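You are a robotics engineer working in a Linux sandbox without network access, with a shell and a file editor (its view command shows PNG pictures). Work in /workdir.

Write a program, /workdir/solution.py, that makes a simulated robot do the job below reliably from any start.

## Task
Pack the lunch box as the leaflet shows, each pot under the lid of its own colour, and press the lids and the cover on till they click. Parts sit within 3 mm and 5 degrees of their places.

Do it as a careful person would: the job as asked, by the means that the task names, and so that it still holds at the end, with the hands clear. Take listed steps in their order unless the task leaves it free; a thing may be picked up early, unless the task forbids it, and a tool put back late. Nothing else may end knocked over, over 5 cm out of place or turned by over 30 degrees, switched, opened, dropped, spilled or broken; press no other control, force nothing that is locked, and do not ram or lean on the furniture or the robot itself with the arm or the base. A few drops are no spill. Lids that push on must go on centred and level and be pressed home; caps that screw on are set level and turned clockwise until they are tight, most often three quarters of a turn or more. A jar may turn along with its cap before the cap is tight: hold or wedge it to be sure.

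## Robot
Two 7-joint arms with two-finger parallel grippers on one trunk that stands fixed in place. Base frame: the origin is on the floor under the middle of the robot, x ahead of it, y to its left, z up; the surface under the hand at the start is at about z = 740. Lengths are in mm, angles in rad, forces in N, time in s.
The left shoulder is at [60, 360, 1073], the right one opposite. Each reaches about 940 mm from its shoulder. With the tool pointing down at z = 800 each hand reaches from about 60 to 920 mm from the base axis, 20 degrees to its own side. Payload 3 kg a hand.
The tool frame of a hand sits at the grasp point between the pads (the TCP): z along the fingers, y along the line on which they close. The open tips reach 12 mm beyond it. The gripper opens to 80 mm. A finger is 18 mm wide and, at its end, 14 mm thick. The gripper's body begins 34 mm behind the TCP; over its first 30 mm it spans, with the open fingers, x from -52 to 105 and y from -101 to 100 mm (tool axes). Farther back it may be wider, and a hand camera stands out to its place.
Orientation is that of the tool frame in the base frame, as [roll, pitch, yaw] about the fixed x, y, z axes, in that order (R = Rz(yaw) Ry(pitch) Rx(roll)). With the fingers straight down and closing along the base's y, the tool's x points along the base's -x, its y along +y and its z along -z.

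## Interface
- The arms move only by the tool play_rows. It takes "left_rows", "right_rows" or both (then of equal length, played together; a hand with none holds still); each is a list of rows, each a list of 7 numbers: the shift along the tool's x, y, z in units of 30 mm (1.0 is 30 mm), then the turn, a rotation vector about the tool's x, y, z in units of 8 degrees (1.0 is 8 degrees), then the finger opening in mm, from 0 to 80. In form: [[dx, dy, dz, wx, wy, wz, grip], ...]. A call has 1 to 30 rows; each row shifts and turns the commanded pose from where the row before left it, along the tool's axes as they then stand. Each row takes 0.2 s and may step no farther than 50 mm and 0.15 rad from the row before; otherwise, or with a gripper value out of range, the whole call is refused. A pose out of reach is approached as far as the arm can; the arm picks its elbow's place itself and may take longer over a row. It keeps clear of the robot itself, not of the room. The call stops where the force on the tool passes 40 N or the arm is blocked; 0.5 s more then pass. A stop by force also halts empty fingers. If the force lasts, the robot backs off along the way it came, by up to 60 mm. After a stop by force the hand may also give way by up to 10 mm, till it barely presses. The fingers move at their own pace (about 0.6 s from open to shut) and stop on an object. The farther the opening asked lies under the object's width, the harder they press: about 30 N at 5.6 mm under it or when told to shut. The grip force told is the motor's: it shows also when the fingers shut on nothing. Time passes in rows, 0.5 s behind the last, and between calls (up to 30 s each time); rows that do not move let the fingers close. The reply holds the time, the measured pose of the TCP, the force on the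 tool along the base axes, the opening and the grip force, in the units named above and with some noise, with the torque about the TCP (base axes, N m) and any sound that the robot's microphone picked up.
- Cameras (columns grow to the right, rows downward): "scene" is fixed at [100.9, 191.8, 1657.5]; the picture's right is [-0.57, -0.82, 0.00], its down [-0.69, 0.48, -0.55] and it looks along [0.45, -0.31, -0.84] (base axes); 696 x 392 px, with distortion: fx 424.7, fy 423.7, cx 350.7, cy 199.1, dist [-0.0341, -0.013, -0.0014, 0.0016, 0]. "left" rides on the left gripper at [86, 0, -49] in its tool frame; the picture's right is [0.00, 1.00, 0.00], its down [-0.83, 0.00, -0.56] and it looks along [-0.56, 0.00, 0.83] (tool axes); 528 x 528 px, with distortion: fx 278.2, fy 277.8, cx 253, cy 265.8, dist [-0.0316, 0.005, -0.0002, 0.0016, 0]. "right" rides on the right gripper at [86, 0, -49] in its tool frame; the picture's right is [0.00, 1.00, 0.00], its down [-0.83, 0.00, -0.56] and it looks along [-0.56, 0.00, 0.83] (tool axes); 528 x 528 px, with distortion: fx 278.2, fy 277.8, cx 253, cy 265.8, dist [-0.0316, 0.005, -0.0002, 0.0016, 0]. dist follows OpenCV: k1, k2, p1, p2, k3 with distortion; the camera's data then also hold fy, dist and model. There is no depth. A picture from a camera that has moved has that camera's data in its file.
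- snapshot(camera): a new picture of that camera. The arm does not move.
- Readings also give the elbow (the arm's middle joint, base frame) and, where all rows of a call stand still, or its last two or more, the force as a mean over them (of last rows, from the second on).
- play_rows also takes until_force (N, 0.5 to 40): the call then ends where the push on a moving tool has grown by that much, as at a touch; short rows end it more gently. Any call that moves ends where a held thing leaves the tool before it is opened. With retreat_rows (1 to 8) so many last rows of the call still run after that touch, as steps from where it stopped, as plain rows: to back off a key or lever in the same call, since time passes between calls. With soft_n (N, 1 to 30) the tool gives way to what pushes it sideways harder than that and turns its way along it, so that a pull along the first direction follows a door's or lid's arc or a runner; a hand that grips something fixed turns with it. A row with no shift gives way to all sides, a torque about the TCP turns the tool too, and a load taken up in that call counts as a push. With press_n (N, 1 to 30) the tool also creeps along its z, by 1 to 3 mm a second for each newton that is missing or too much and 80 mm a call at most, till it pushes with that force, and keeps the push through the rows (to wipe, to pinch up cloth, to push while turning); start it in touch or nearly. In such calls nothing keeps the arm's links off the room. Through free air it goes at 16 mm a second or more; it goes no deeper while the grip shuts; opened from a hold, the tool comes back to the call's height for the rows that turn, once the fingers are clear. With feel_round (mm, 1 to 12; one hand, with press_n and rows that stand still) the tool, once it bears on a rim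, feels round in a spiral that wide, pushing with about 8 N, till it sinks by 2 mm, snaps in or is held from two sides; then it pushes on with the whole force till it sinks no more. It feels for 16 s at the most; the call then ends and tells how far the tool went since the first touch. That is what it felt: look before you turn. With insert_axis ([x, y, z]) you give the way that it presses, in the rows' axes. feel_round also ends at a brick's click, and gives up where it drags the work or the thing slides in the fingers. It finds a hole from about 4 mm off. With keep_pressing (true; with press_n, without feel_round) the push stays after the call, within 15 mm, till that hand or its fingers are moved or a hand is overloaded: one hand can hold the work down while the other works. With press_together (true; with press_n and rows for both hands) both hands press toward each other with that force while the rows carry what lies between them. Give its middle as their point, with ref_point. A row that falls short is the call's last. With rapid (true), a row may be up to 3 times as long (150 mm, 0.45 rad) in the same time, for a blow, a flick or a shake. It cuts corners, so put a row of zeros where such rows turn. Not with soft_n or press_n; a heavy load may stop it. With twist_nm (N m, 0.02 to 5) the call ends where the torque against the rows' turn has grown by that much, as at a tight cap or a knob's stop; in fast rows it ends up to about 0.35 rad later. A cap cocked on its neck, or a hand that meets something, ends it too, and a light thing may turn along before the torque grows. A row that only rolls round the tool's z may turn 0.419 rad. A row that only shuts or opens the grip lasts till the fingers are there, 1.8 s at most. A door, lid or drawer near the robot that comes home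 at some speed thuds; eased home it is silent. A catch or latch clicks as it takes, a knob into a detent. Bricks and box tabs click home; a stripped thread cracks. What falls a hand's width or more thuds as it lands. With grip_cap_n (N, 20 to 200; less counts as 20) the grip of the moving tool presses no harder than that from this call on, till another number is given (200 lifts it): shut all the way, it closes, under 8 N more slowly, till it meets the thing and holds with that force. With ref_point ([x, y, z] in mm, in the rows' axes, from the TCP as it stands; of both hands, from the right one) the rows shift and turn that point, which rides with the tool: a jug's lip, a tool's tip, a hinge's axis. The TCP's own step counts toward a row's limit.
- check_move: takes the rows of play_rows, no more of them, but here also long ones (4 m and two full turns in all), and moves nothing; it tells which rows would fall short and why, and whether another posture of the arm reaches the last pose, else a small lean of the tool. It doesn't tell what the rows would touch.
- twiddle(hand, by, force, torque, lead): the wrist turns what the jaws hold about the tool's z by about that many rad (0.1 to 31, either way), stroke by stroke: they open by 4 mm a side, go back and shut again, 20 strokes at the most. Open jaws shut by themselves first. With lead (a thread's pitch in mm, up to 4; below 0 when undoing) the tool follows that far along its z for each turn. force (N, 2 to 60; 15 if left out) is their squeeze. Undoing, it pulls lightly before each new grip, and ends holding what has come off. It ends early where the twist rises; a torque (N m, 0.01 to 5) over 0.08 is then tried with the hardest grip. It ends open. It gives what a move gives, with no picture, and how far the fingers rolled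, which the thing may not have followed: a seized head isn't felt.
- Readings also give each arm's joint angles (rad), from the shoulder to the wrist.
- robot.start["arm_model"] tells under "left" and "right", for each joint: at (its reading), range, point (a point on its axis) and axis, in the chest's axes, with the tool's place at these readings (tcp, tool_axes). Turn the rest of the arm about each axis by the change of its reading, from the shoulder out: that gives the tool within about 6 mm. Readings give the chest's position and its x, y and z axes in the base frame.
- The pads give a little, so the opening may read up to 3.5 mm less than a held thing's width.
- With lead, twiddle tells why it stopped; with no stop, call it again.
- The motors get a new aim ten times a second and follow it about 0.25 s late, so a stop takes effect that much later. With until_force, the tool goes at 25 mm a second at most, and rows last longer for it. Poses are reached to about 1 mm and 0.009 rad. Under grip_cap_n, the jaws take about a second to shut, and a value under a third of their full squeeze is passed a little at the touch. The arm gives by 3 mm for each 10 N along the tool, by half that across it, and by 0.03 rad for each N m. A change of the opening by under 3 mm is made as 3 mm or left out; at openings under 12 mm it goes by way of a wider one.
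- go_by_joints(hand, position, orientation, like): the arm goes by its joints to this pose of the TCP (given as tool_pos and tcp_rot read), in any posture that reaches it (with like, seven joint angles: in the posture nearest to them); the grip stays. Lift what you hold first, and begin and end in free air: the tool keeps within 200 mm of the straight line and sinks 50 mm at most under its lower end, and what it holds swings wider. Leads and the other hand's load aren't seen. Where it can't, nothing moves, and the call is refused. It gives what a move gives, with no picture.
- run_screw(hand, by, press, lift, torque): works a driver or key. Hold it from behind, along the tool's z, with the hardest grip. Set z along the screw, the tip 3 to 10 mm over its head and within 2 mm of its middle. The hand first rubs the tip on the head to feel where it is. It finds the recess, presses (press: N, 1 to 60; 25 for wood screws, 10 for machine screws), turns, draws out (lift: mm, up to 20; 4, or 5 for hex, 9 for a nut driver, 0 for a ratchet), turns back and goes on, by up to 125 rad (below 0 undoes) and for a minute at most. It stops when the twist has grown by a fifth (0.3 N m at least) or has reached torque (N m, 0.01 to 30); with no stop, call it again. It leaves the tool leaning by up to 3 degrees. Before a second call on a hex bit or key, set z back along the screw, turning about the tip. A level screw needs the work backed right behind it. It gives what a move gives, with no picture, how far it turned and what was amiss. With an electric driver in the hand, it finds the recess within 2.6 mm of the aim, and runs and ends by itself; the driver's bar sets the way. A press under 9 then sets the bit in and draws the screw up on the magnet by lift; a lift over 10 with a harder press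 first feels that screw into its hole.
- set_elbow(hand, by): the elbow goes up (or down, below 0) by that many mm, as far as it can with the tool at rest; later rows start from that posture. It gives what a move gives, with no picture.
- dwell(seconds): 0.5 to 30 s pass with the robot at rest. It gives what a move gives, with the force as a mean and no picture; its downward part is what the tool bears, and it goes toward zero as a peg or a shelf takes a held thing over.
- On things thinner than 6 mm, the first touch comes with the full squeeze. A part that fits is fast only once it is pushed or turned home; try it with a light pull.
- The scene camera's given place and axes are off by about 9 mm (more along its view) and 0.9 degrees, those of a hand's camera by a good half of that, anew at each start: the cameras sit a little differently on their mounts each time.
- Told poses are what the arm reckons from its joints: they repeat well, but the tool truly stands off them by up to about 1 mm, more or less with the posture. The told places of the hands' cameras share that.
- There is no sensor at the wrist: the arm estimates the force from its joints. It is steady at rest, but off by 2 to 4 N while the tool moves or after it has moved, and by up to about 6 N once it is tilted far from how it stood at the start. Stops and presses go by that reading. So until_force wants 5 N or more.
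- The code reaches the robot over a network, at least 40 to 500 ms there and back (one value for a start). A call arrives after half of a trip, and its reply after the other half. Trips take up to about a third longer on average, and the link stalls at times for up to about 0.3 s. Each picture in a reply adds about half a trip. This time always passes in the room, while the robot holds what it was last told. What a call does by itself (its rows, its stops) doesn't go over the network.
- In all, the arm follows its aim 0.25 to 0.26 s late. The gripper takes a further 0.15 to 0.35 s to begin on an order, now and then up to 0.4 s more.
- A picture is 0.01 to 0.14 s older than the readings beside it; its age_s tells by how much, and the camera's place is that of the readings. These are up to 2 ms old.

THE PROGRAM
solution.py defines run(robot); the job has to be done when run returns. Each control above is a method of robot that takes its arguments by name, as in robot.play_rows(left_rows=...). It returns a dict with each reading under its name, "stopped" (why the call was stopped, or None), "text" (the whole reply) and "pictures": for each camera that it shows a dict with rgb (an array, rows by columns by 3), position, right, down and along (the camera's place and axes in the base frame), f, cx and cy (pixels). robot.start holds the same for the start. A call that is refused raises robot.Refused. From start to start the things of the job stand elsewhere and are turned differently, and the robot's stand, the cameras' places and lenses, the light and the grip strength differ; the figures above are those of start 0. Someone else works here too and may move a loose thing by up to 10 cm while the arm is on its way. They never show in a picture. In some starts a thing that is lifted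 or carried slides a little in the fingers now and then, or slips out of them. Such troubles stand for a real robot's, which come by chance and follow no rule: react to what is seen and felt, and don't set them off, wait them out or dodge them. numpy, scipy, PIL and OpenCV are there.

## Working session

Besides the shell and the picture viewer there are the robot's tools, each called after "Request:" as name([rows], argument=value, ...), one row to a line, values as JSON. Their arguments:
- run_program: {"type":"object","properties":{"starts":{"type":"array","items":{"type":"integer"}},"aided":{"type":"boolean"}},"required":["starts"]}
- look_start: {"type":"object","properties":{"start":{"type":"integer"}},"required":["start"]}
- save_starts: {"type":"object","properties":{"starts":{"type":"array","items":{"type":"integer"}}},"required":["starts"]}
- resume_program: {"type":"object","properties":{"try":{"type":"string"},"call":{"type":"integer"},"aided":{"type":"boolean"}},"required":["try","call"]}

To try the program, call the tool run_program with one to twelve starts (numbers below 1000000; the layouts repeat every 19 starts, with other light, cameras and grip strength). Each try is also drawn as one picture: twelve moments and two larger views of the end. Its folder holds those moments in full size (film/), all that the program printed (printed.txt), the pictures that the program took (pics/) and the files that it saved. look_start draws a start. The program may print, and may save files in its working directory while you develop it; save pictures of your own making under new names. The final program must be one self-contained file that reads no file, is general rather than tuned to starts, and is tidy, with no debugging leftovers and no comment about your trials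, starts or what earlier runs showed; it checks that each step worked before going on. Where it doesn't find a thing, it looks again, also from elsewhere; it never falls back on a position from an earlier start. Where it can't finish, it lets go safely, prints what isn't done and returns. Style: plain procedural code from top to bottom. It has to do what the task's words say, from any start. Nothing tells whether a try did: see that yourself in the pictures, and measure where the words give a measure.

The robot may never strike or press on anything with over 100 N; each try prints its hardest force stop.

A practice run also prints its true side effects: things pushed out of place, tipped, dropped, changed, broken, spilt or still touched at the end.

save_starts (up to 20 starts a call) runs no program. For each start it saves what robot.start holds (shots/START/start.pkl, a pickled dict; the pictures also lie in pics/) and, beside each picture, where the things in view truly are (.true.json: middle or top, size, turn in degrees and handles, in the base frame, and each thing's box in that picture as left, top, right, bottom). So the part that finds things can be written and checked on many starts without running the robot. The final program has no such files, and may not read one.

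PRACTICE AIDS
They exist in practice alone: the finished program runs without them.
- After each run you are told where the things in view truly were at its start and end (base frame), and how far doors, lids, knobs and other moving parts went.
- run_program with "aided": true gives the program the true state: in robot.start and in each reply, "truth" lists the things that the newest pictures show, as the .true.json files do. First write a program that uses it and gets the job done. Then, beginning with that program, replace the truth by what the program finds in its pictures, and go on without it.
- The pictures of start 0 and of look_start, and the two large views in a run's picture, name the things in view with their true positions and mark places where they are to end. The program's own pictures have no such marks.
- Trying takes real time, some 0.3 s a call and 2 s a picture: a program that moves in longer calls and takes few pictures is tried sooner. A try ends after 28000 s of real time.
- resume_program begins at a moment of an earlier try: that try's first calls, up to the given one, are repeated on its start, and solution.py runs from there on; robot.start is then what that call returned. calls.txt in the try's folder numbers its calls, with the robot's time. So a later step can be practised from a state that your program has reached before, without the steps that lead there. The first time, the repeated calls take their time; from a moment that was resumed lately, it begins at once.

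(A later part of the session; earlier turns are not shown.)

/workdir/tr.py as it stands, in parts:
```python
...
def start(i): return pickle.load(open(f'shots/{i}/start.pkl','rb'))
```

```bash
cd /workdir && cat src/1_head.py src/2_motion.py
```

```text
"""Pack the lunch box as its leaflet shows: dividers, pots, lids, ice pack, spoon, cover.

Lengths are in mm and angles in degrees.  A pose is a 4 x 4 matrix in the base frame.  A thing's own frame
sits in the middle of its underside, with x along its length.
"""
from contextlib import suppress
from functools import lru_cache
from itertools import product
from types import SimpleNamespace

import cv2
import numpy as np
from scipy.optimize import least_squares
from scipy.spatial import ConvexHull
from scipy.spatial.transform import Rotation

TABLE = 740.0
HANDS = ("right", "left")
OTHER = {"right": "left", "left": "right"}
SHOULDER = {"right": np.array([60.0, -360.0, 1073.0]), "left": np.array([60.0, 360.0, 1073.0])}
WRIST_TURN = {"right": (-108.0, 198.0), "left": (-198.0, 108.0)}   # hand's yaw against the arm's bearing
PARKED = {"right": (380.0, -600.0), "left": (380.0, 560.0)}
USUAL_POSTURE = [0.0, -0.4, 0.0, 2.6, 0.0, 0.9, 0.0]                # joint angles of a parked arm, in rad
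HIGH = 1020.0                                                       # above everything on the table
TIP, PALM, WRIST = 12.0, -34.0, -207.0                              # along the tool, from the grasp point
UP = np.array([0.0, 0.0, 1.0])
COLOURS = ("red", "yellow", "green", "blue")

W = SimpleNamespace()                                               # all that is known about robot and table


class Trouble(Exception):
    """A step that cannot be carried through."""


class Slipped(Exception):
    """The held thing has left the fingers."""


# ---------------------------------------------------------------- poses and solids

def frame(x=0.0, y=0.0, z=0.0, yaw=0.0, pitch=0.0, roll=0.0):
    T = np.eye(4)
    T[:3, :3] = Rotation.from_euler("xyz", [roll, pitch, yaw], degrees=True).as_matrix()
    T[:3, 3] = x, y, z
    return T


def hand_pose(x, y, z, yaw, lean=0.0):
    """Fingers down; the camera looks along the yaw, and a positive lean makes it look more steeply down."""
    return frame(x, y, z, yaw) @ frame(pitch=180.0 + lean)


def shifted(T, dx=0.0, dy=0.0, dz=0.0):
    return frame(dx, dy, dz) @ T


def at_height(T, z):
    return shifted(T, dz=z - T[2, 3])


def apply(T, points):
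    return np.asarray(points, float) @ T[:3, :3].T + T[:3, 3]


def inverse(T):
    return np.linalg.inv(T)


def wrap(angle, period=360.0):
    return (angle + period / 2) % period - period / 2


def heading(T):
    return np.degrees(np.arctan2(-T[0, 1], T[1, 1]))


def tilt(T):
    """How far a thing is from upright."""
    return np.degrees(np.arccos(np.clip(T[2, 2], -1, 1)))


def slant(T):
    """How far a tool is from pointing straight down."""
    return 180 - tilt(T)


def leaning(T):
    """Whether a thing rests on none of its faces."""
    return abs(T[2, :3]).max() < np.cos(np.radians(4))


def swung(T, axis, towards):
    """The pose, turned about its origin the shortest way till an axis points in a direction."""
    normal = np.cross(axis, towards)
    angle = np.arctan2(np.linalg.norm(normal), axis @ towards)
    turn = np.eye(4)
    turn[:3, :3] = Rotation.from_rotvec(normal / (np.linalg.norm(normal) + 1e-12) * angle).as_matrix()
    return frame(*T[:3, 3]) @ turn @ frame(*-T[:3, 3]) @ T


def plumb(T):
    return swung(T, T[:3, 2], -UP)


def gap(A, B):
    return np.linalg.norm(A[:2, 3] - B[:2, 3])


def solid(points):
    points = np.asarray(points, float)
    return SimpleNamespace(points=points, faces=np.unique(ConvexHull(points).equations.round(6), axis=0))


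def block(xs, ys, zs):
    return solid([(x, y, z) for x in xs for y in ys for z in zs])


def rounded(length, width, radius, levels, x=0.0):
    """A block with round corners; levels are pairs of a height and of how far the side is set in there."""
    points = []
    for z, inset in levels:
        for k, (sx, sy) in enumerate(((1, 1), (-1, 1), (-1, -1), (1, -1))):
            for a in np.radians(np.linspace(0, 90, 4) + 90 * k):
                r = max(radius - inset, 0.1)
                points.append((x + sx * (length / 2 - inset - r) + r * np.cos(a),
                               sy * (width / 2 - inset - r) + r * np.sin(a), z))
    return solid(points)


def turned(levels, x=0.0, oval=1.0):
    """A round body; levels are pairs of a height and a radius."""
    angles = np.radians(np.arange(0, 360, 9))
    return solid([(x + oval * r * np.cos(a), r * np.sin(a), z) for z, r in levels for a in angles])


# ---------------------------------------------------------------- the kit and the leaflet's plan

def part(colour, outline, size, seat=None, hold=None, way_in=None, rest=0.0, period=180.0, body=None, marks=()):
    """outline: the solids of that colour; seat: the place in the box; rest: how high above the table it waits;
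    period: the turn after which it looks the same (0 for round things); marks: what tells its way up."""
    body = body or outline
    return SimpleNamespace(colour=colour, outline=outline, body=body, size=size, seat=seat, hold=hold,
                           way_in=way_in, rest=rest, period=period, marks=marks,
                           corners=np.concatenate([shape.points for shape in body]))


def pinch(width, tips, slack, x=0.0):
    """The width between the pads, the height of their tips on the thing and how much they open to let it go."""
    return SimpleNamespace(width=width, tips=tips, slack=slack, x=x)


def fitting(entry, stop, short, room):
    """Heights in the box of a thing's underside: where it may first touch and where it is let go.
    short: how far above that it still counts as in; room: its play to the sides."""
    return SimpleNamespace(entry=entry, stop=stop, short=short, room=room)


def slot(z):
    """Lines across a divider's slot, each with the direction in which it faces."""
    return [(np.linspace((-9, 0, z + dz), (9, 0, z + dz), 24), (0, side, 0)) for dz in (-3, 0, 3) for side in (-1, 1)]


def hollow(z):
    """Lines across the edges of the ice pack's hollow."""
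    return [(np.linspace((x, 0, z), (x, y, z), 24), (0, 0, 1)) for x in (-30, 0, 30) for y in (-20, 20)]


def spokes(inner, outer, z, facing, x=0.0, oval=1.0):
    """Lines across the food in a pot, or across the inner edge of a lid or of the spoon's bowl."""
    lines = [apply(frame(yaw=turn), np.linspace((inner, 0, z), (outer, 0, z), 24)) for turn in range(15, 360, 30)]
    return [(line * (oval, 1, 1) + (x, 0, 0), (0, 0, facing)) for line in lines]


FLOOR, RIM, FLANGE, CROSS, PARTITION, POCKET = 4.0, 26.0, 17.5, -26.4, 38.9, 65.4
CELLS = {"red": (-59.4, 31.0), "yellow": (6.6, 31.0), "green": (-59.4, -31.0), "blue": (6.6, -31.0)}
HANDLE = rounded(70, 14, 2.5, [(41, 0), (55.2, 0), (57, 1.8)])
KIT = {
    "box": part("teal", [block((-97, 97), (-66.5, 66.5), (15.5, FLANGE)),
                         rounded(187, 126, 5, [(2, 2), (4, 0), (24.8, 0), (RIM, 1.2)])], (194, 133, RIM), period=360.0,
                body=[block((-93.5, 93.5), (60, 63), (0, RIM)), block((-93.5, 93.5), (-63, -60), (0, RIM)),
                      block((90.5, 93.5), (-63, 63), (0, RIM)), block((-93.5, -90.5), (-63, 63), (0, RIM)),
                      block((37.6, 40.2), (-63, 63), (0, RIM)), block((-92, 92), (-62, 62), (0, FLOOR - 1))]),
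    "rack": part("wood", [block((-72, 72), (-34, 34), (0, 12))], (144, 68, 12)),
    "white divider": part("white", [block((-63.5, 63.5), (-2, 2), (0, 32))], (127, 4, 32), frame(CROSS, 0, FLOOR),
                          pinch(4, 18, 10), fitting(RIM, FLOOR, 12, 0.8), rest=4.0, marks=slot(25)),
    "orange divider": part("orange", [block((-59.5, 59.5), (-2, 2), (0, 32))], (119, 4, 32), frame(CROSS, 0, FLOOR, 90),
                           pinch(4, 18, 10, x=15), fitting(36, FLOOR, 12, 0.8), rest=4.0, marks=slot(7)),
}
for _colour in COLOURS:
    KIT[_colour + " pot"] = part(_colour, [turned([(0, 23.3), (1.3, 24.5), (40, 24.5), (42, 23.0)])], (49, 49, 42),
                                 frame(*CELLS[_colour], FLOOR), pinch(49, 33.5, 6), fitting(36, FLOOR, 12, 1.5),
                                 period=0.0, marks=spokes(-15, 15, 41, 1))
for _colour in COLOURS:
    KIT[_colour + " lid"] = part(_colour, [turned([(0, 27.8), (11, 27.8), (12, 26.9)])], (55.5, 55.5, 12),
                                 frame(*CELLS[_colour], FLOOR + 33), pinch(55.5, 2, 5), fitting(46, 40, 2.5, 1.2),
                                 period=0.0, marks=spokes(17, 25.5, 0, -1))
KIT["ice pack"] = part("ice", [rounded(116.4, 47.4, 4, [(0, 4), (1.2, 1.2), (4, 0), (30, 0), (32.8, 1.2), (34, 4)])],
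                       (116, 47, 34), frame(POCKET, 0, FLOOR, 90), pinch(47, 27, 3), fitting(RIM, 11, 6, 1.2),
                       marks=hollow(34))
KIT["spoon"] = part("white", [rounded(66, 12, 2, [(0, 1.2), (1.2, 0), (10.8, 0), (12, 1.2)], x=-16.5),
                              turned([(2.5, 8), (5, 11.5), (10, 14.5)], x=31.5, oval=1.3)], (100, 29, 12),
                    frame(POCKET, -0.5, FLOOR + 29, 90), pinch(12, 6.5, 6, x=-3), fitting(38, 32.5, 4, 1.2),
                    period=360.0, marks=spokes(9, 14.5, 10, 1, x=31.5, oval=1.3))
KIT["cover"] = part("teal", [HANDLE], (194, 133, 57), frame(0, 0, FLANGE), pinch(14, 44, 14),
                    fitting(RIM, 21, 2.5, 1.0), body=[HANDLE, block((-97, 97), (-66.5, 66.5), (0, 41))])
STEPS = [name for name, thing in KIT.items() if thing.hold]


def kind_of(name):
    return name.split()[-1]


def middle(name, T):
    """The middle of the coloured part of a thing."""
    points = np.concatenate([shape.points for shape in KIT[name].outline])
    return apply(T, (points.min(0) + points.max(0)) / 2)


def within(name, T, points):
    """Which of some points lie inside a thing at a pose."""
    points = apply(inverse(T), points)
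    return np.any([(points @ shape.faces[:, :3].T + shape.faces[:, 3]).max(1) < 0.3 for shape in KIT[name].body], 0)


@lru_cache(None)
def filling(name):
    """Points that fill a thing."""
    ends = zip(KIT[name].corners.min(0) + 1, KIT[name].corners.max(0) - 1)
    grid = np.array(list(product(*(np.linspace(low, high, int((high - low) / 6) + 2) for low, high in ends))))
    return grid[within(name, np.eye(4), grid)]


def lowest(name, T):
    return apply(T, KIT[name].corners)[:, 2].min()


def highest(name, T):
    return apply(T, KIT[name].corners)[:, 2].max()


def on_table(name, T):
    return shifted(T, dz=TABLE - lowest(name, T))


def squared(name, T):
    """The pose, turned about the thing's middle onto the nearest of its faces."""
    level = swung(T, max((sign * T[:3, k] for k in range(3) for sign in (1, -1)), key=lambda axis: axis[2]), UP)
    return shifted(level, *(middle(name, T) - middle(name, level)))
# ---------------------------------------------------------------- moving the arms

def measured(hand):
    """The tool's pose as last read, in the frame that the hand camera's places are told in."""
    T = np.eye(4)
    T[:3, :3] = Rotation.from_euler("xyz", W.reply[hand + "_tcp_rot"]).as_matrix()
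    T[:3, 3] = W.reply[hand + "_tool_pos"] - W.reading_offset[hand]
    return T


def opening(hand):
    return W.reply[hand + "_gripper_width"]


def stretch(hand, T):
    """How far the wrist is from the shoulder with the tool at this pose; the arm is straight at 719."""
    flange = apply(T, (0, 0, WRIST)) - SHOULDER[hand]
    outward = flange - T[:3, 2] * (flange @ T[:3, 2])
    return np.linalg.norm(flange - 88 * outward / np.linalg.norm(outward))


def bearing(hand, T):
    x, y = T[:2, 3] - SHOULDER[hand][:2]
    return np.degrees(np.arctan2(y, x))


def wrist_turn(hand, T):
    mean = np.mean(WRIST_TURN[hand])
    return mean + wrap(heading(T) - bearing(hand, T) - mean)


def in_reach(hand, T, longest=707.0):
    low, high = WRIST_TURN[hand]
    return 230 < stretch(hand, T) < longest and low + slant(T) / 3 < wrist_turn(hand, T) < high - slant(T) / 3


def drawn_in(hand, T, longest=698.0):
    """The pose, moved towards the shoulder as far as it takes to be within reach."""
    inward = SHOULDER[hand][:2] - T[:2, 3]
    while stretch(hand, T) > longest:
        T = shifted(T, *(inward / np.linalg.norm(inward)))
    return T


def between(hand, A, B, step=30.0):
    """Poses from A to B along a straight line; the hand turns the way round that its wrist allows."""
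    yaw = wrist_turn(hand, plumb(B)) + bearing(hand, B) - wrist_turn(hand, plumb(A)) - bearing(hand, A)
    lean = Rotation.from_matrix((frame(yaw=yaw) @ A)[:3, :3].T @ B[:3, :3]).as_rotvec()
    turn = abs(np.radians(yaw)) + np.linalg.norm(lean)
    count = max(1, int(np.ceil(max(np.linalg.norm(B[:3, 3] - A[:3, 3]) / step, turn / 0.14))))
    longest = max(700.0, stretch(hand, A), stretch(hand, B)) + 2
    poses = []
    for t in np.arange(1, count + 1) / count:
        T = frame(yaw=t * yaw) @ A
        T[:3, :3] = T[:3, :3] @ Rotation.from_rotvec(t * lean).as_matrix()
        T[:3, 3] = (1 - t) * A[:3, 3] + t * B[:3, 3]
        poses.append(drawn_in(hand, T, longest))
    return poses


def note_release():
    """Note that the held thing is out of the hand, and where it was last."""
    W.things[W.held.name], W.held = measured(W.held.hand) @ W.held.pose, None


def play(hand, poses, **options):
    """Lead the hand through the poses; tells whether it got through without a stop."""
    for first in range(0, len(poses), 30):
        rows = []
        for T in poses[first:first + 30]:
            step = inverse(W.aim[hand]) @ T
            turn = np.degrees(Rotation.from_matrix(step[:3, :3]).as_rotvec())
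            rows.append([float(v) for v in (*(step[:3, 3] / 30), *(turn / 8), W.grip[hand])])
            W.aim[hand] = T
        W.reply = W.robot.play_rows(**{hand + "_rows": rows}, **options)
        W.snapped |= "snap" in W.reply["text"] or "click" in W.reply["text"]
        stopped = W.reply["stopped"] or np.linalg.norm(measured(hand)[:3, 3] - W.aim[hand][:3, 3]) > 12
        if stopped:
            W.aim[hand] = measured(hand)
        if W.held and (opening(W.held.hand) < W.held.width - 3.5 or "left the tool" in str(W.reply["stopped"])):
            note_release()
            raise Slipped
        if stopped:
            return False
    return True


def move(hand, *targets, step=30.0, **options):
    poses = [W.aim[hand]]
    for T in targets:
        poses += between(hand, poses[-1], T, step)
    return play(hand, poses[1:] + poses[-1:], **options)


def lower(hand, z, force=7.0, step=3.0, along=UP):
    """Sink to a height, or till something bears the hand; tells whether it got there."""
    drop = measured(hand)[2, 3] - z
    drops = np.linspace(0, drop, max(1, int(np.ceil(drop / step))) + 1)[1:]
    return play(hand, [shifted(W.aim[hand], *-along * dz) for dz in drops], until_force=force)


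def rise(hand, by, step=8.0):
    return move(hand, shifted(W.aim[hand], dz=by), step=step)


def line_up(hand, goal, tolerance, point=np.eye(4), above=10.0):
    """Come down to a pose so that a point of the tool is off by no more than a tolerance; False at a touch.

    The joints stop a little off their aims each time, so the tool bobs up and down till it stops well.
    """
    aim, wanted = goal, goal @ point
    if not move(hand, shifted(aim, dz=above), step=8, until_force=8):
        return False
    for _ in range(10):
        if not play(hand, [shifted(aim, dz=dz) for dz in (4, 2, 0, 0)], until_force=8):
            return False
        reached = measured(hand) @ point
        shift, turn = wanted[:2, 3] - reached[:2, 3], wrap(heading(wanted) - heading(reached))
        if np.linalg.norm(shift) < tolerance and abs(turn) < 0.8 * tolerance:
            break
        aim = frame(*(wanted[:2, 3] + 0.6 * shift), 0, 0.6 * turn) @ frame(*-wanted[:2, 3]) @ aim
    return True


def set_grip(hand, width):
    W.grip[hand] = float(np.clip(width, 0, 80))
    play(hand, [W.aim[hand]] * 3)


def park(hand):
    """Lead an arm out of the way and into its usual posture; tells whether it got there."""
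    home = hand_pose(*PARKED[hand], HIGH, 0)
    for _ in range(3):
        if gap(W.aim[hand], home) > 20:
            move(hand, drawn_in(hand, at_height(W.aim[hand], HIGH)), home)
            if measured(hand)[2, 3] > HIGH - 20:
                with suppress(W.robot.Refused):
                    W.reply = W.robot.go_by_joints(hand=hand, position=(home[:3, 3] + W.reading_offset[hand]).tolist(),
                                                   orientation=[np.pi, 0.0, np.pi], like=USUAL_POSTURE)
                    W.aim[hand] = measured(hand) if W.reply["stopped"] else home
    return gap(W.aim[hand], home) <= 20


def take_turn(hand):
    """One arm works at a time; the other one waits out of the way.

    An elbow drifts aside in the course of work, at the cost of reach and precision; parking sets it right.
    """
    W.hand = hand
    if not park(OTHER[hand]):
        raise Trouble(f"the {OTHER[hand]} arm does not get out of the way")
    if not W.held and abs(W.reply[hand + "_joint angles"][2]) > 1.3:
        park(hand)
```

```bash
cd /workdir && cat src/4_room.py src/5_looking.py; cat t67.py; cat t60.py; cat resume_tail.py
```

```text
# ---------------------------------------------------------------- room for the hand

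CELL, CORNER, TALL = 6.0, np.array([150.0, -850.0]), 250.0
GRID = CORNER + CELL * np.moveaxis(np.mgrid[:170, :250], 0, -1)


def map_clutter(views):
    """How high other things may stand: space is free where a picture sees the table or the kit through it."""
    masks = []
    for view in views:
        table = (likeness(view, cv2.GaussianBlur(view.rgb, (3, 3), 0), "table")[0] > 0.5).astype(np.uint8)
        kit = np.zeros_like(table)
        for name, T in W.things.items():
            corners = np.concatenate([shape.points for shape in KIT[name].body + KIT[name].outline])
            paint(kit, project(view, apply(T, corners)), 1)
        _, labels, stats, _ = cv2.connectedComponentsWithStats(table | cv2.dilate(kit, square(9)), connectivity=4)
        clear = ((labels > 0) & (stats[labels, cv2.CC_STAT_AREA] > 5000)).astype(np.uint8)
        masks.append(cv2.erode(cv2.dilate(clear, square(5)), square(9)))
    heights = np.zeros(GRID.shape[:2], np.float32)
    standing = np.ones(heights.shape, bool)
    for z in range(0, 120, 8):
        points = np.column_stack([GRID[standing], np.full(standing.sum(), TABLE + z)])
        seen, free = np.zeros((2, len(points)), bool)
        for view, mask in zip(views, masks):
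            pixels = project(view, points)
            inside = in_picture(view, pixels)
            columns, rows = pixels[inside].round().astype(int).T
            free[inside] |= mask[rows, columns] > 0
            seen |= inside & ~hidden(view, points, ignore=KIT)
        standing[standing] = seen & ~free
        heights[standing] = z + 8
    heights[heights > 110] = TALL
    x = GRID[..., 0]
    front = np.where((heights == TALL) & (x > 740), x, 2000).min(0)  # at the back stand leaflets, leaning away
    front = cv2.erode(front[None], np.ones((1, 21), np.uint8))
    slope = np.where((front > 770) & (x >= front), (x - front + CELL) / np.tan(np.radians(23)), TALL)
    return np.minimum(heights, slope).astype(np.float32)


def height_map(ignore=()):
    """The heights of the clutter and of the kit above the table, with a margin all round."""
    heights = W.clutter.copy()
    for name, T in W.things.items():
        for shape in KIT[name].body if name not in ignore else ():
            layer, points = np.zeros_like(heights), apply(T, shape.points)
            paint(layer, ((points[:, :2] - CORNER) / CELL)[:, ::-1], points[:, 2].max() - TABLE)
            heights = np.maximum(heights, layer)
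    return cv2.dilate(heights, square(3))


def sheet(xs, ys, z):
    """Points that cover a rectangle."""
    spans = [np.linspace(low, high, int((high - low) / 9) + 2) for low, high in (xs, ys)]
    return np.array([(x, y, z) for x in spans[0] for y in spans[1]])


HAND_BODY = np.concatenate([sheet((-19, 19), (-101, 101), -36), sheet((-26, 26), (-101, 101), -70),
                            sheet((-31, 31), (-101, 101), -110), sheet((-46, 46), (-46, 46), -112),
                            sheet((-46, 46), (-46, 46), -170), sheet((-56, -32), (-14, 14), -46),
                            sheet((70, 108), (-14, 14), -50)])


@lru_cache(None)
def finger_points(width):
    """The tips and knuckles of the fingers in the tool frame."""
    finger = np.concatenate([sheet((-9, 9), (0, 14), TIP), sheet((-10, 10), (10, 27), -20)]) + (0, width / 2, 0)
    return np.concatenate([finger, finger * (1, -1, 1)])


def headroom(heights, points):
    """For each point, how far it is above what stands there; a bare table leaves all the room needed."""
    rows, columns = np.clip(((points[:, :2] - CORNER) / CELL).round().astype(int), 0, np.array(heights.shape) - 1).T
    below = heights[rows, columns]
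    return np.where(below > 0, points[:, 2] - TABLE - below, 999.0)


def awkwardness(hand, T, width, maps):
    """How much speaks against working with the tool at this pose; with no width the fingers are sure of room."""
    body = apply(T, HAND_BODY)
    if not in_reach(hand, T) or body[:, 2].min() < TABLE + 2:
        return np.inf
    cost = 0.05 * max(0, stretch(hand, T) - 640) + 0.01 * abs(wrist_turn(hand, T) - np.mean(WRIST_TURN[hand]))
    cost += 0.5 * slant(T) + 80 * sum(gap(T, old) < 15 and np.linalg.norm((T - old)[:3, :3]) < 0.5 for old in W.failed)
    for heights, weight in zip(maps, (1.0, 0.1)):
        cost += weight * 8 * np.clip(4 - headroom(heights, body).min(), 0, 25)
        if width:
            cost += weight * 6 * np.clip(3 - headroom(heights, apply(T, finger_points(width))).min(), 0, 10)
    return cost


def room_maps(name):
    heights = height_map(ignore=(name,))
    return heights, cv2.dilate(heights, square(5))


def taken_up(name, points):
    """How many of some points lie inside the table, the clutter or the kit, but for the named thing."""
    inside = (points[:, 2] < TABLE - 1) | (headroom(W.clutter, points) < 0)
    for other, T in W.things.items():
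        if other != name and np.linalg.norm(points - T[:3, 3], axis=1).min() < np.linalg.norm(KIT[other].size):
            inside |= within(other, T, points)
    return inside.sum()


def crowding(name, T, width=0.0, slack=0.0):
    """How much speaks against shutting the fingers at this pose, for what else is in their way."""
    finger = np.mgrid[-9:10:3, 14:-slack / 2:-2.5, TIP:-25:-4].reshape(3, -1).T
    finger[:, 1] += (width + slack) / 2 + np.maximum(0, finger[:, 1]) * np.maximum(0, -6 - finger[:, 2]) / 30
    return 20 * taken_up(name, apply(T, np.concatenate([finger, finger * (1, -1, 1)]))) ** 0.5


def clearance(hand, T, heights):
    """How far the hand and what it holds are above everything, with the tool at this pose."""
    points = [HAND_BODY, finger_points(W.grip[hand])]
    if W.held and W.held.hand == hand:
        length, width, _ = KIT[W.held.name].size
        underside = sheet((-length / 2, length / 2), (-width / 2, width / 2), 0)
        points += [apply(W.held.pose, underside), apply(W.held.pose, KIT[W.held.name].corners)]
    return headroom(heights, apply(T, np.concatenate(points))).min()


def in_the_clear(hand, T):
    """The pose, brought within reach and raised above what stands near it."""
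    lift = 12 - clearance(hand, drawn_in(hand, T), height_map())
    return drawn_in(hand, shifted(T, dz=np.clip(lift, 0, HIGH - T[2, 3])))


def travel(hand, target):
    """Up, across and down, no higher than it takes to clear everything; the last stretch may be felt along."""
    heights, start = height_map(), W.aim[hand]
    level = max(start[2, 3], target[2, 3])
    for T in between(hand, start, target, 12):
        level = max(level, min(HIGH, T[2, 3] + 22 - clearance(hand, T, np.maximum(heights, 35))))
    doubt = np.clip(8 - clearance(hand, target, heights), 0, level - target[2, 3])
    legs = [drawn_in(hand, at_height(T, level)) for T in (start, target)]
    legs.append(drawn_in(hand, shifted(target, dz=doubt)) if doubt else target)
    if not all(np.allclose(T, W.aim[hand], rtol=0, atol=1e-3) or move(hand, T) for T in legs):
        return False
    return not doubt or move(hand, target, step=5, until_force=9)
# ---------------------------------------------------------------- looking round

SURVEY = {"left": ((540, 200, 25), (740, 400, 15), (760, 200, 15), (760, -30, 15)),          # x, y and lean
          "right": ((520, -700, 25), (540, -450, 25), (760, -450, 15), (760, -170, 15), (540, -130, 25))}
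CLOSE = ((-90, 0), (-90, 28), (0, 0), (90, 0), (90, 28), (180, 0))                           # turn and lean
WIDE = ((-70, 12), (20, 12), (110, 12))


def survey(shift=(0, 0)):
    """Pictures of the whole table from above."""
    views = []
    for hand, spots in SURVEY.items():
        take_turn(hand)
        move(hand, drawn_in(hand, at_height(W.aim[hand], HIGH)))
        for x, y, lean in spots:
            move(hand, drawn_in(hand, hand_pose(x + shift[0], y + shift[1], HIGH, 0, lean)))
            views.append(snapshot(hand))
    return views


def circle(hand, T, height, stations):
    """Pictures of a place from several sides."""
    take_turn(hand)
    W.grip[hand], views = W.grip[hand] if W.held else 80.0, []
    for turn, lean in stations:
        yaw = bearing(hand, T) + (turn if hand == "right" else -turn)
        pose = frame(*T[:2, 3], TABLE + height, yaw) @ hand_pose(1.6 * lean, 0, -lean / 3, 0, lean)
        travel(hand, in_the_clear(hand, pose))
        views.append(snapshot(hand))
    return views


def get_bearings():
    """Find the box, calibrate both hand cameras on it, then find the parts and map what else is there."""
    for shift in ((0, 0), (-50, 60), (30, -70), (-80, -40)):
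        W.things = {}
        views = survey(shift)
        W.balance = {hand: white_balance([view for view in views if view.hand == hand]) for hand in HANDS}
        box = find_box(views)
        if box is None:
            continue
        W.things["box"] = box
        W.clutter = map_clutter(views)
        close = {hand: circle(hand, box, 120, CLOSE) for hand in HANDS}
        if all(calibrate(hand, [view for view in views if view.hand == hand], close[hand], box) for hand in HANDS):
            break
    else:
        raise Trouble("the box was not found")
    W.things["box"] = box_way_round(close["right"] + close["left"], W.things["box"])
    for name in sorted(STEPS, key=lambda name: KIT[name].colour == "white"):   # glints on the others look white too
        T = detect(views, name)
        if T is not None:
            W.things[name] = T
    dividers = [T for name, T in W.things.items() if KIT[name].rest]
    if len(dividers) == 2:
        W.things["rack"] = frame(*np.mean(dividers, axis=0)[:2, 3], TABLE, heading(dividers[0]))
    W.clutter = map_clutter(views + close["right"] + close["left"])


def note(name, T):
    """Note a new pose of a thing; what is packed goes with the box."""
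    if name == "box":
        T = min((T, T @ frame(yaw=180)), key=lambda pose: abs(wrap(heading(pose) - heading(W.things["box"]))))
        for other in W.packed:
            W.things[other] = T @ inverse(W.things["box"]) @ W.things[other]
    W.things[name] = T


def spot(view, name):
    """Correct a thing's pose from one picture; tells whether it is there."""
    T = fit([view], name, W.things[name])
    share, expected = support([view], name, T, 3.0)
    if share < 0.5 or expected < 30:
        return False
    note(name, T)
    return True


def examine(name, T):
    """The pose of a thing from close by and from all sides, or None if it is not there after all."""
    hand = min(HANDS, key=lambda hand: np.linalg.norm(T[:3, 3] - SHOULDER[hand]) + 150 * (hand == "left"))
    views = circle(hand, frame(*middle(name, T)), middle(name, T)[2] - TABLE + 100, CLOSE)
    T = locate(views, name, [T])
    return None if T is None else right_way_up(views, name, T)


def search(name):
    """Find a thing that is not where it was: from above its old place, else all over the table."""
    old = W.things[name] if name == "box" else W.things.pop(name, None)
    for shift in (None, (0, 0), (-60, 70))[old is None:]:
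        views = circle(W.hand, old, 220, WIDE) if shift is None else survey(shift)
        T = detect(views, name) if name == "box" else locate(views, name, [old] if shift is None else [])
        if T is not None and name != "box":
            T = examine(name, T)
        if T is not None:
            note(name, T)
            return
    raise Trouble(f"the {name} was not found")
import sys,glob,cv2,numpy as np
d=sys.argv[1]; ks=eval(sys.argv[2])
P=sorted([p for p in glob.glob(d+'/pics/*.png') if 'scene' not in p and '/000_' not in p],key=lambda p:int(p.split('/')[-1].split('_')[0]))
at=[int(l.split()[0]) for l in open(d+'/calls.txt') if l[0].isdigit() and l.split()[3]=='snapshot']
print(len(P),len(at)); tiles=[]
for k in ks:
    im=cv2.resize(cv2.imread(P[k]),(260,260),interpolation=cv2.INTER_AREA); cv2.putText(im,'#%d c%d'%(k,at[k]),(5,20),0,0.6,(255,255,255),2); tiles.append(im)
while len(tiles)%6: tiles.append(tiles[0]*0)
cv2.imwrite('view/a.png',np.vstack([np.hstack(tiles[i:i+6]) for i in range(0,len(tiles),6)]))
import sys,glob,cv2,numpy as np
tiles=[]
for d in sorted(glob.glob('runs/%s_start*'%sys.argv[1])):
    calls=[l.split()[3] for l in open(d+'/calls.txt') if l[0].isdigit()]
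    P=sorted([p for p in glob.glob(d+'/pics/*.png') if 'scene' not in p and '/000_' not in p],key=lambda p:int(p.split('/')[-1].split('_')[0]))
    import json
    Z=[json.load(open(p[:-3]+'json'))['position'][2] for p in P]
    at=[i for i,c in enumerate(calls) if c=='snapshot']
    k=21
    while k<len(P)-3:
        if min(Z[k:k+3])>975:
            print(d[-3:],'search from picture',k,'calls since the picture before:',at[k]-at[k-1])
            for q in (k-1,k+1):
                im=cv2.resize(cv2.imread(P[q]),(380,380),interpolation=cv2.INTER_AREA); cv2.putText(im,'%s #%d'%(d[-3:],q),(5,22),0,0.7,(255,255,255),2); tiles.append(im)
            k+=9
        else: k+=1
while len(tiles)%4: tiles.append(tiles[0]*0)
cv2.imwrite('view/a.png',np.vstack([np.hstack(tiles[i:i+4]) for i in range(0,len(tiles),4)]))


def resume(folder, call, body):
    global run
    def run(robot):
        states, clutter = pickle.load(open('/workdir/runs/' + folder + '/states.pkl', 'rb'))
        log = pickle.load(open('/workdir/runs/' + folder + '/log.pkl', 'rb'))
        state = states.get(call) or [e for e in log if e['n'] == call][0]['state']
        vars(W).update(state); W.clutter = clutter; W.robot = Spy(robot); W.reply = robot.start
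        try: body()
        except Exception: dev(traceback.format_exc())
        pickle.dump(LOG, open('log.pkl', 'wb')); pickle.dump((STATES, W.clutter), open('states.pkl', 'wb'))
def body():
    W.failed = []; pack('orange divider')
    move('right', drawn_in('right', hand_pose(*W.things['box'][:2, 3], HIGH, 0, 20))); snapshot('right'); final_truth()
resume('033_start144', 181, body)
```

```bash
cd /workdir && sed -n 500,560p runs/039_start197/calls.txt | cut -c1-260; cat runs/039_start197/printed.txt | tail -5; ls runs/039_start197; python3 t67.py runs/039_start197 "range(70,94)"
```

```text
500 892.0 s play_rows
501 892.1 s snapshot
502 893.6 s play_rows
503 895.0 s play_rows
504 896.7 s play_rows
505 898.3 s play_rows
506 900.3 s play_rows
507 901.5 s play_rows
508 905.0 s play_rows
509 905.1 s snapshot
510 909.1 s play_rows
511 910.9 s play_rows
512 912.4 s play_rows
513 913.8 s play_rows
514 915.2 s play_rows
515 916.7 s play_rows
516 918.1 s play_rows
517 919.5 s play_rows
518 923.9 s play_rows
519 925.7 s play_rows
520 927.6 s play_rows
521 932.0 s play_rows
522 932.1 s snapshot
523 935.4 s play_rows
524 935.5 s snapshot
525 938.8 s play_rows
526 938.9 s snapshot
527 947.3 s play_rows
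528 948.9 s play_rows
529 949.0 s snapshot
530 950.7 s play_rows
531 951.8 s play_rows
532 951.9 s snapshot
533 953.0 s play_rows
534 956.8 s play_rows
535 956.9 s snapshot
536 960.2 s play_rows
537 960.3 s snapshot
538 962.0 s play_rows
539 963.0 s play_rows
540 963.2 s snapshot
541 964.2 s play_rows
542 968.1 s play_rows
543 968.2 s snapshot
544 981.5 s play_rows
545 982.8 s play_rows
546 982.9 s snapshot
547 984.4 s play_rows
548 985.8 s play_rows
549 987.2 s play_rows
550 988.7 s play_rows
551 990.3 s play_rows
552 991.5 s play_rows
553 993.5 s play_rows
554 999.7 s play_rows
555 1000.9 s go_by_joints
556 1006.5 s play_rows
557 1008.7 s play_rows
558 1008.8 s snapshot
559 1010.3 s play_rows
560 1011.8 s play_rows
Stopped: the ice pack did not go into its place.  Not packed: ice pack, spoon, cover
calls.txt
film
film.png
pics
printed.txt
solution.py
114 114
```

View /workdir/view/a.png

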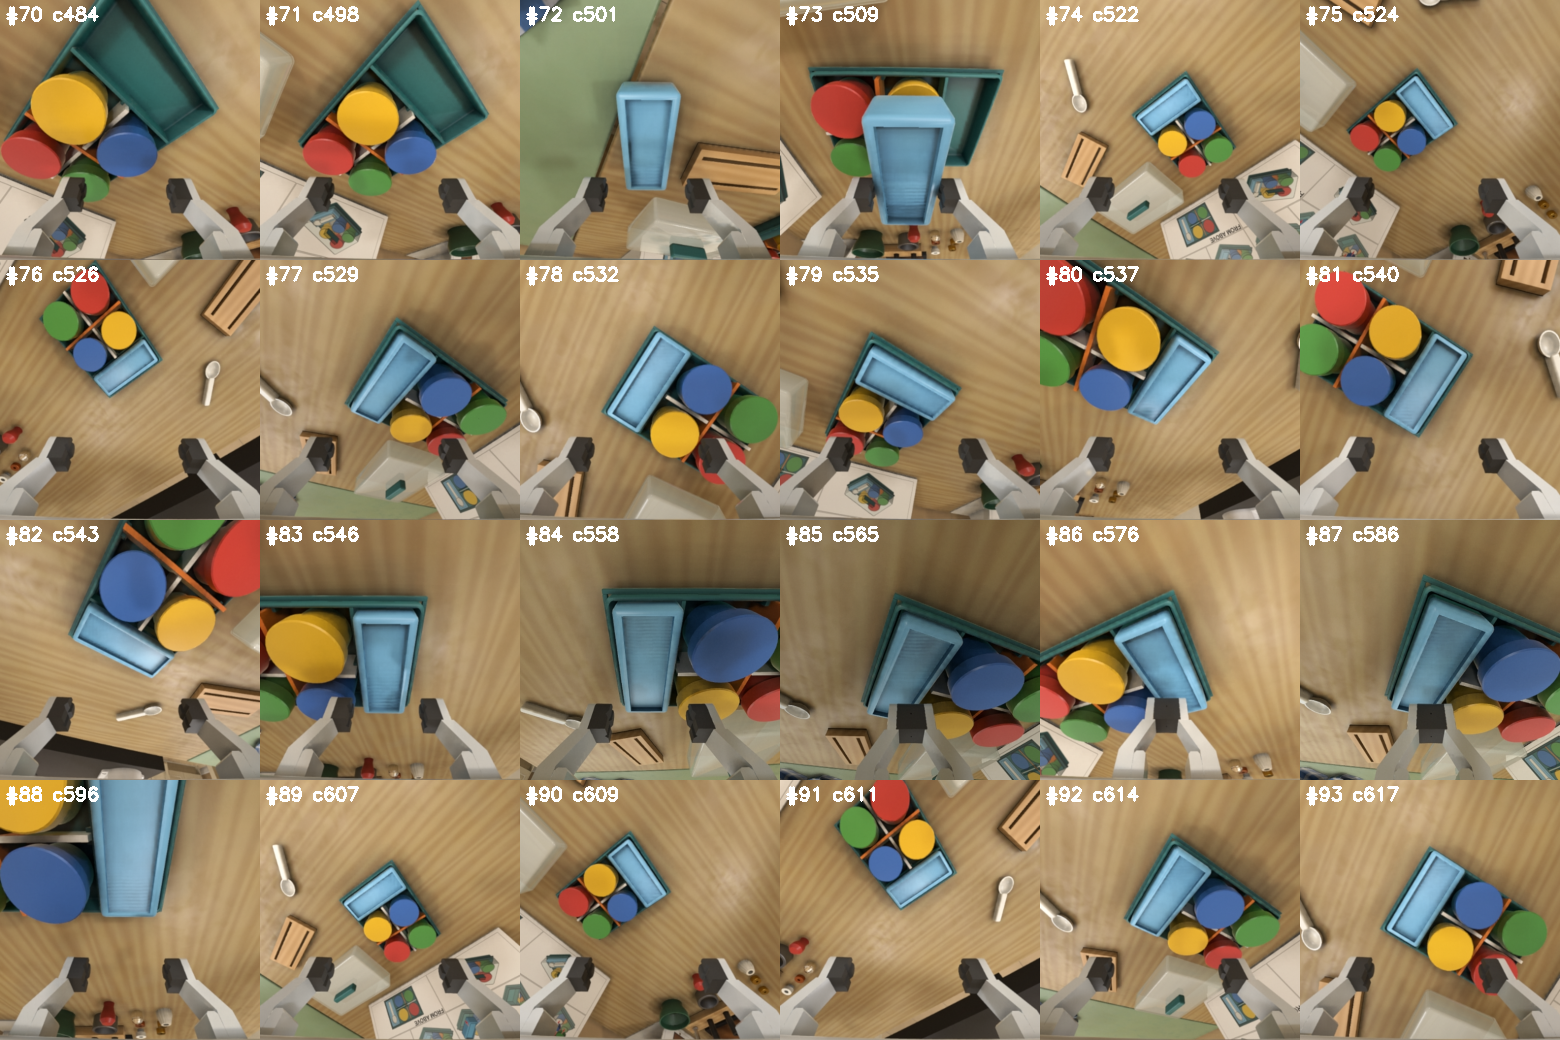

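```bash
cd /workdir && cp -r src src_v9 && cat > solution.py <<'EOF'
def run(robot):
    print(robot.start["text"])
    print(robot.start["stopped"])
EOF
```

```text
(no output)
```

Request:
resume_program(try="039_start197", call=518)

```text
start 197: the program ran to its end; ended at 924 s after 0 calls; force stops 0; side effects: lb ice is still touched; picture: runs/040_start197/film.png
truly, at the start (base frame, mm): lunch box middle [694.0, -88.0, 753.0], turned 174.0 degrees; white divider middle [570.0, -330.0, 760.0], turned -75.0 degrees; orange divider middle [611.0, -320.0, 760.0], turned -75.0 degrees; red pot middle [545.0, -74.0, 761.0], turned 3.0 degrees; yellow pot middle [432.0, 122.0, 761.0], turned -50.0 degrees; green pot middle [613.0, 177.0, 761.0], turned 71.0 degrees; blue pot middle [403.0, -56.0, 761.0], turned 129.0 degrees; ice pack middle [590.0, -463.0, 757.0], turned -67.0 degrees; picnic spoon middle [479.0, -187.0, 746.0], turned -130.0 degrees; red lid middle [731.0, 72.0, 746.0], turned -157.0 degrees; yellow lid middle [850.0, 165.0, 746.0], turned 12.0 degrees; green lid middle [826.0, 62.0, 746.0], turned 55.0 degrees; blue lid middle [581.0, 59.0, 746.0], turned -43.0 degrees; lunch box cover middle [764.0, -304.0, 768.0], turned -90.0 degrees; slotted block middle [591.0, -325.0, 746.0], turned -75.0 degrees; crank grip middle [700.0, 233.0, 758.0], turned -90.0 degrees
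truly, at the end (base frame, mm): lunch box middle [695.0, -88.0, 753.0], turned 174.0 degrees; white divider middle [721.0, -90.0, 760.0], turned 174.0 degrees; orange divider middle [722.0, -90.0, 760.0], turned -96.0 degrees; red pot middle [752.0, -124.0, 765.0], turned -29.0 degrees; yellow pot middle [685.0, -118.0, 765.0], turned -125.0 degrees; green pot middle [757.0, -63.0, 765.0], turned 26.0 degrees; blue pot middle [692.0, -57.0, 765.0], turned 81.0 degrees; ice pack middle [631.0, -82.0, 761.0], turned -5.0 degrees; picnic spoon middle [479.0, -187.0, 746.0], turned -130.0 degrees; red lid middle [752.0, -124.0, 783.0], turned 124.0 degrees; yellow lid middle [685.0, -118.0, 783.0], turned -78.0 degrees; green lid middle [757.0, -63.0, 783.0], turned -37.0 degrees; blue lid middle [692.0, -57.0, 783.0], turned -90.0 degrees; lunch box cover middle [764.0, -304.0, 768.0], turned -90.0 degrees; slotted block middle [591.0, -325.0, 746.0], turned -75.0 degrees; crank grip middle [700.0, 233.0, 758.0], turned -90.0 degrees
t: 923.9
left_tool_pos: [379.4, 560.0, 1019.9]
left_tcp_rot: [-3.14, 0.002, 3.141]
left_force: [1.1, -1.4, 1.6]
left_ft_torque: [0.17, 0.12, 0.08]
left_gripper_width: 60.8
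left_gripper_force: 0.0
left_joint angles: [-0.23, -0.487, -0.332, 2.677, -0.187, 0.935, -0.412]
left_elbow: [-22.9, 368.0, 1388.8]
right_tool_pos: [630.8, -81.9, 788.8]
right_tcp_rot: [3.136, -0.012, -1.665]
right_force: [0.3, 1.0, 0.8]
right_ft_torque: [0.12, 0.01, -0.2]
right_gripper_width: 43.4
right_gripper_force: 24.1
right_joint angles: [0.37, 0.684, 0.087, 1.855, -0.11, 0.616, -0.949]
right_elbow: [303.0, -257.9, 1265.9]
right joints allow a turn about the tool's z of: [3.665, -3.142]
chest position: [0.0, -0.1, 1073.1]
chest axes: [[1.0, 0.0, 0.0], [0.0, 1.0, 0.0], [0.0, 0.0, 1.0]]
None
```

```bash
cd /workdir && cp solution_final_v2.py solution.py && python3 t59.py 039 && python3 t60.py 039
```

```text
194 False red 0.0 (0.00) yellow 0.0 (0.00) green 0.0 (0.00) blue 0.0 (0.03) ice 0.0/0.0° (0.00) spoon 0.0/0.0° (0.00)
195 True red 0.3 (0.84) yellow 0.2 (0.96) green 0.7 (0.89) blue 0.7 (0.99) ice 0.6/-0.1° (0.98) spoon 1.1/0.2° (0.99)
196 True red 0.8 (0.98) yellow 0.3 (1.00) green 1.1 (0.84) blue 1.0 (1.00) ice 0.7/0.3° (0.93) spoon 1.2/-0.5° (0.98)
197 True red 1.0 (0.91) yellow 0.7 (0.99) green 0.0 (0.67) blue 1.3 (0.30) ice 2.7/0.1° (0.70) spoon 13.1/-19.7° (0.03)
198 True red 0.3 (0.93) yellow 0.6 (0.98) green 0.2 (0.86) blue 0.7 (0.91) ice 0.1/0.5° (0.94) spoon 0.5/0.1° (0.99)
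199 True red 1.1 (0.96) yellow 0.6 (0.97) green 0.1 (0.92) blue 0.8 (1.00) ice 1.3/-0.2° (0.97) spoon 0.7/-0.3° (0.92)
200 True red 0.9 (0.95) yellow 0.5 (0.95) green 0.6 (0.86) blue 1.0 (0.98) ice 0.4/0.0° (0.97) spoon 0.7/0.5° (0.99)
201 True red 1.0 (0.98) yellow 0.8 (0.99) green 0.3 (0.97) blue 0.2 (0.99) ice 1.0/0.1° (0.89) spoon 0.9/0.3° (0.99)
202 True red 0.2 (0.90) yellow 0.6 (0.91) green 0.6 (0.92) blue 1.1 (0.93) ice 1.3/-0.2° (0.94) spoon 1.1/-0.7° (0.94)
203 True red 1.4 (0.87) yellow 0.5 (1.00) green 1.2 (0.90) blue 1.0 (0.99) ice 0.3/0.1° (0.96) spoon 0.8/0.2° (0.99)
204 True red 1.1 (0.86) yellow 0.2 (0.97) green 0.6 (0.87) blue 1.1 (0.93) ice 0.1/-0.7° (0.96) spoon 0.7/0.1° (0.98)
205 True red 0.3 (1.00) yellow 1.3 (1.00) green 0.3 (0.96) blue 1.2 (0.98) ice 1.9/-0.1° (0.89) spoon 1.1/-0.2° (0.99)
194 search from picture 44 calls since the picture before: 4
195 search from picture 38 calls since the picture before: 3
197 search from picture 31 calls since the picture before: 12
197 search from picture 74 calls since the picture before: 13
197 search from picture 89 calls since the picture before: 11
197 search from picture 101 calls since the picture before: 9
200 search from picture 45 calls since the picture before: 11
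```

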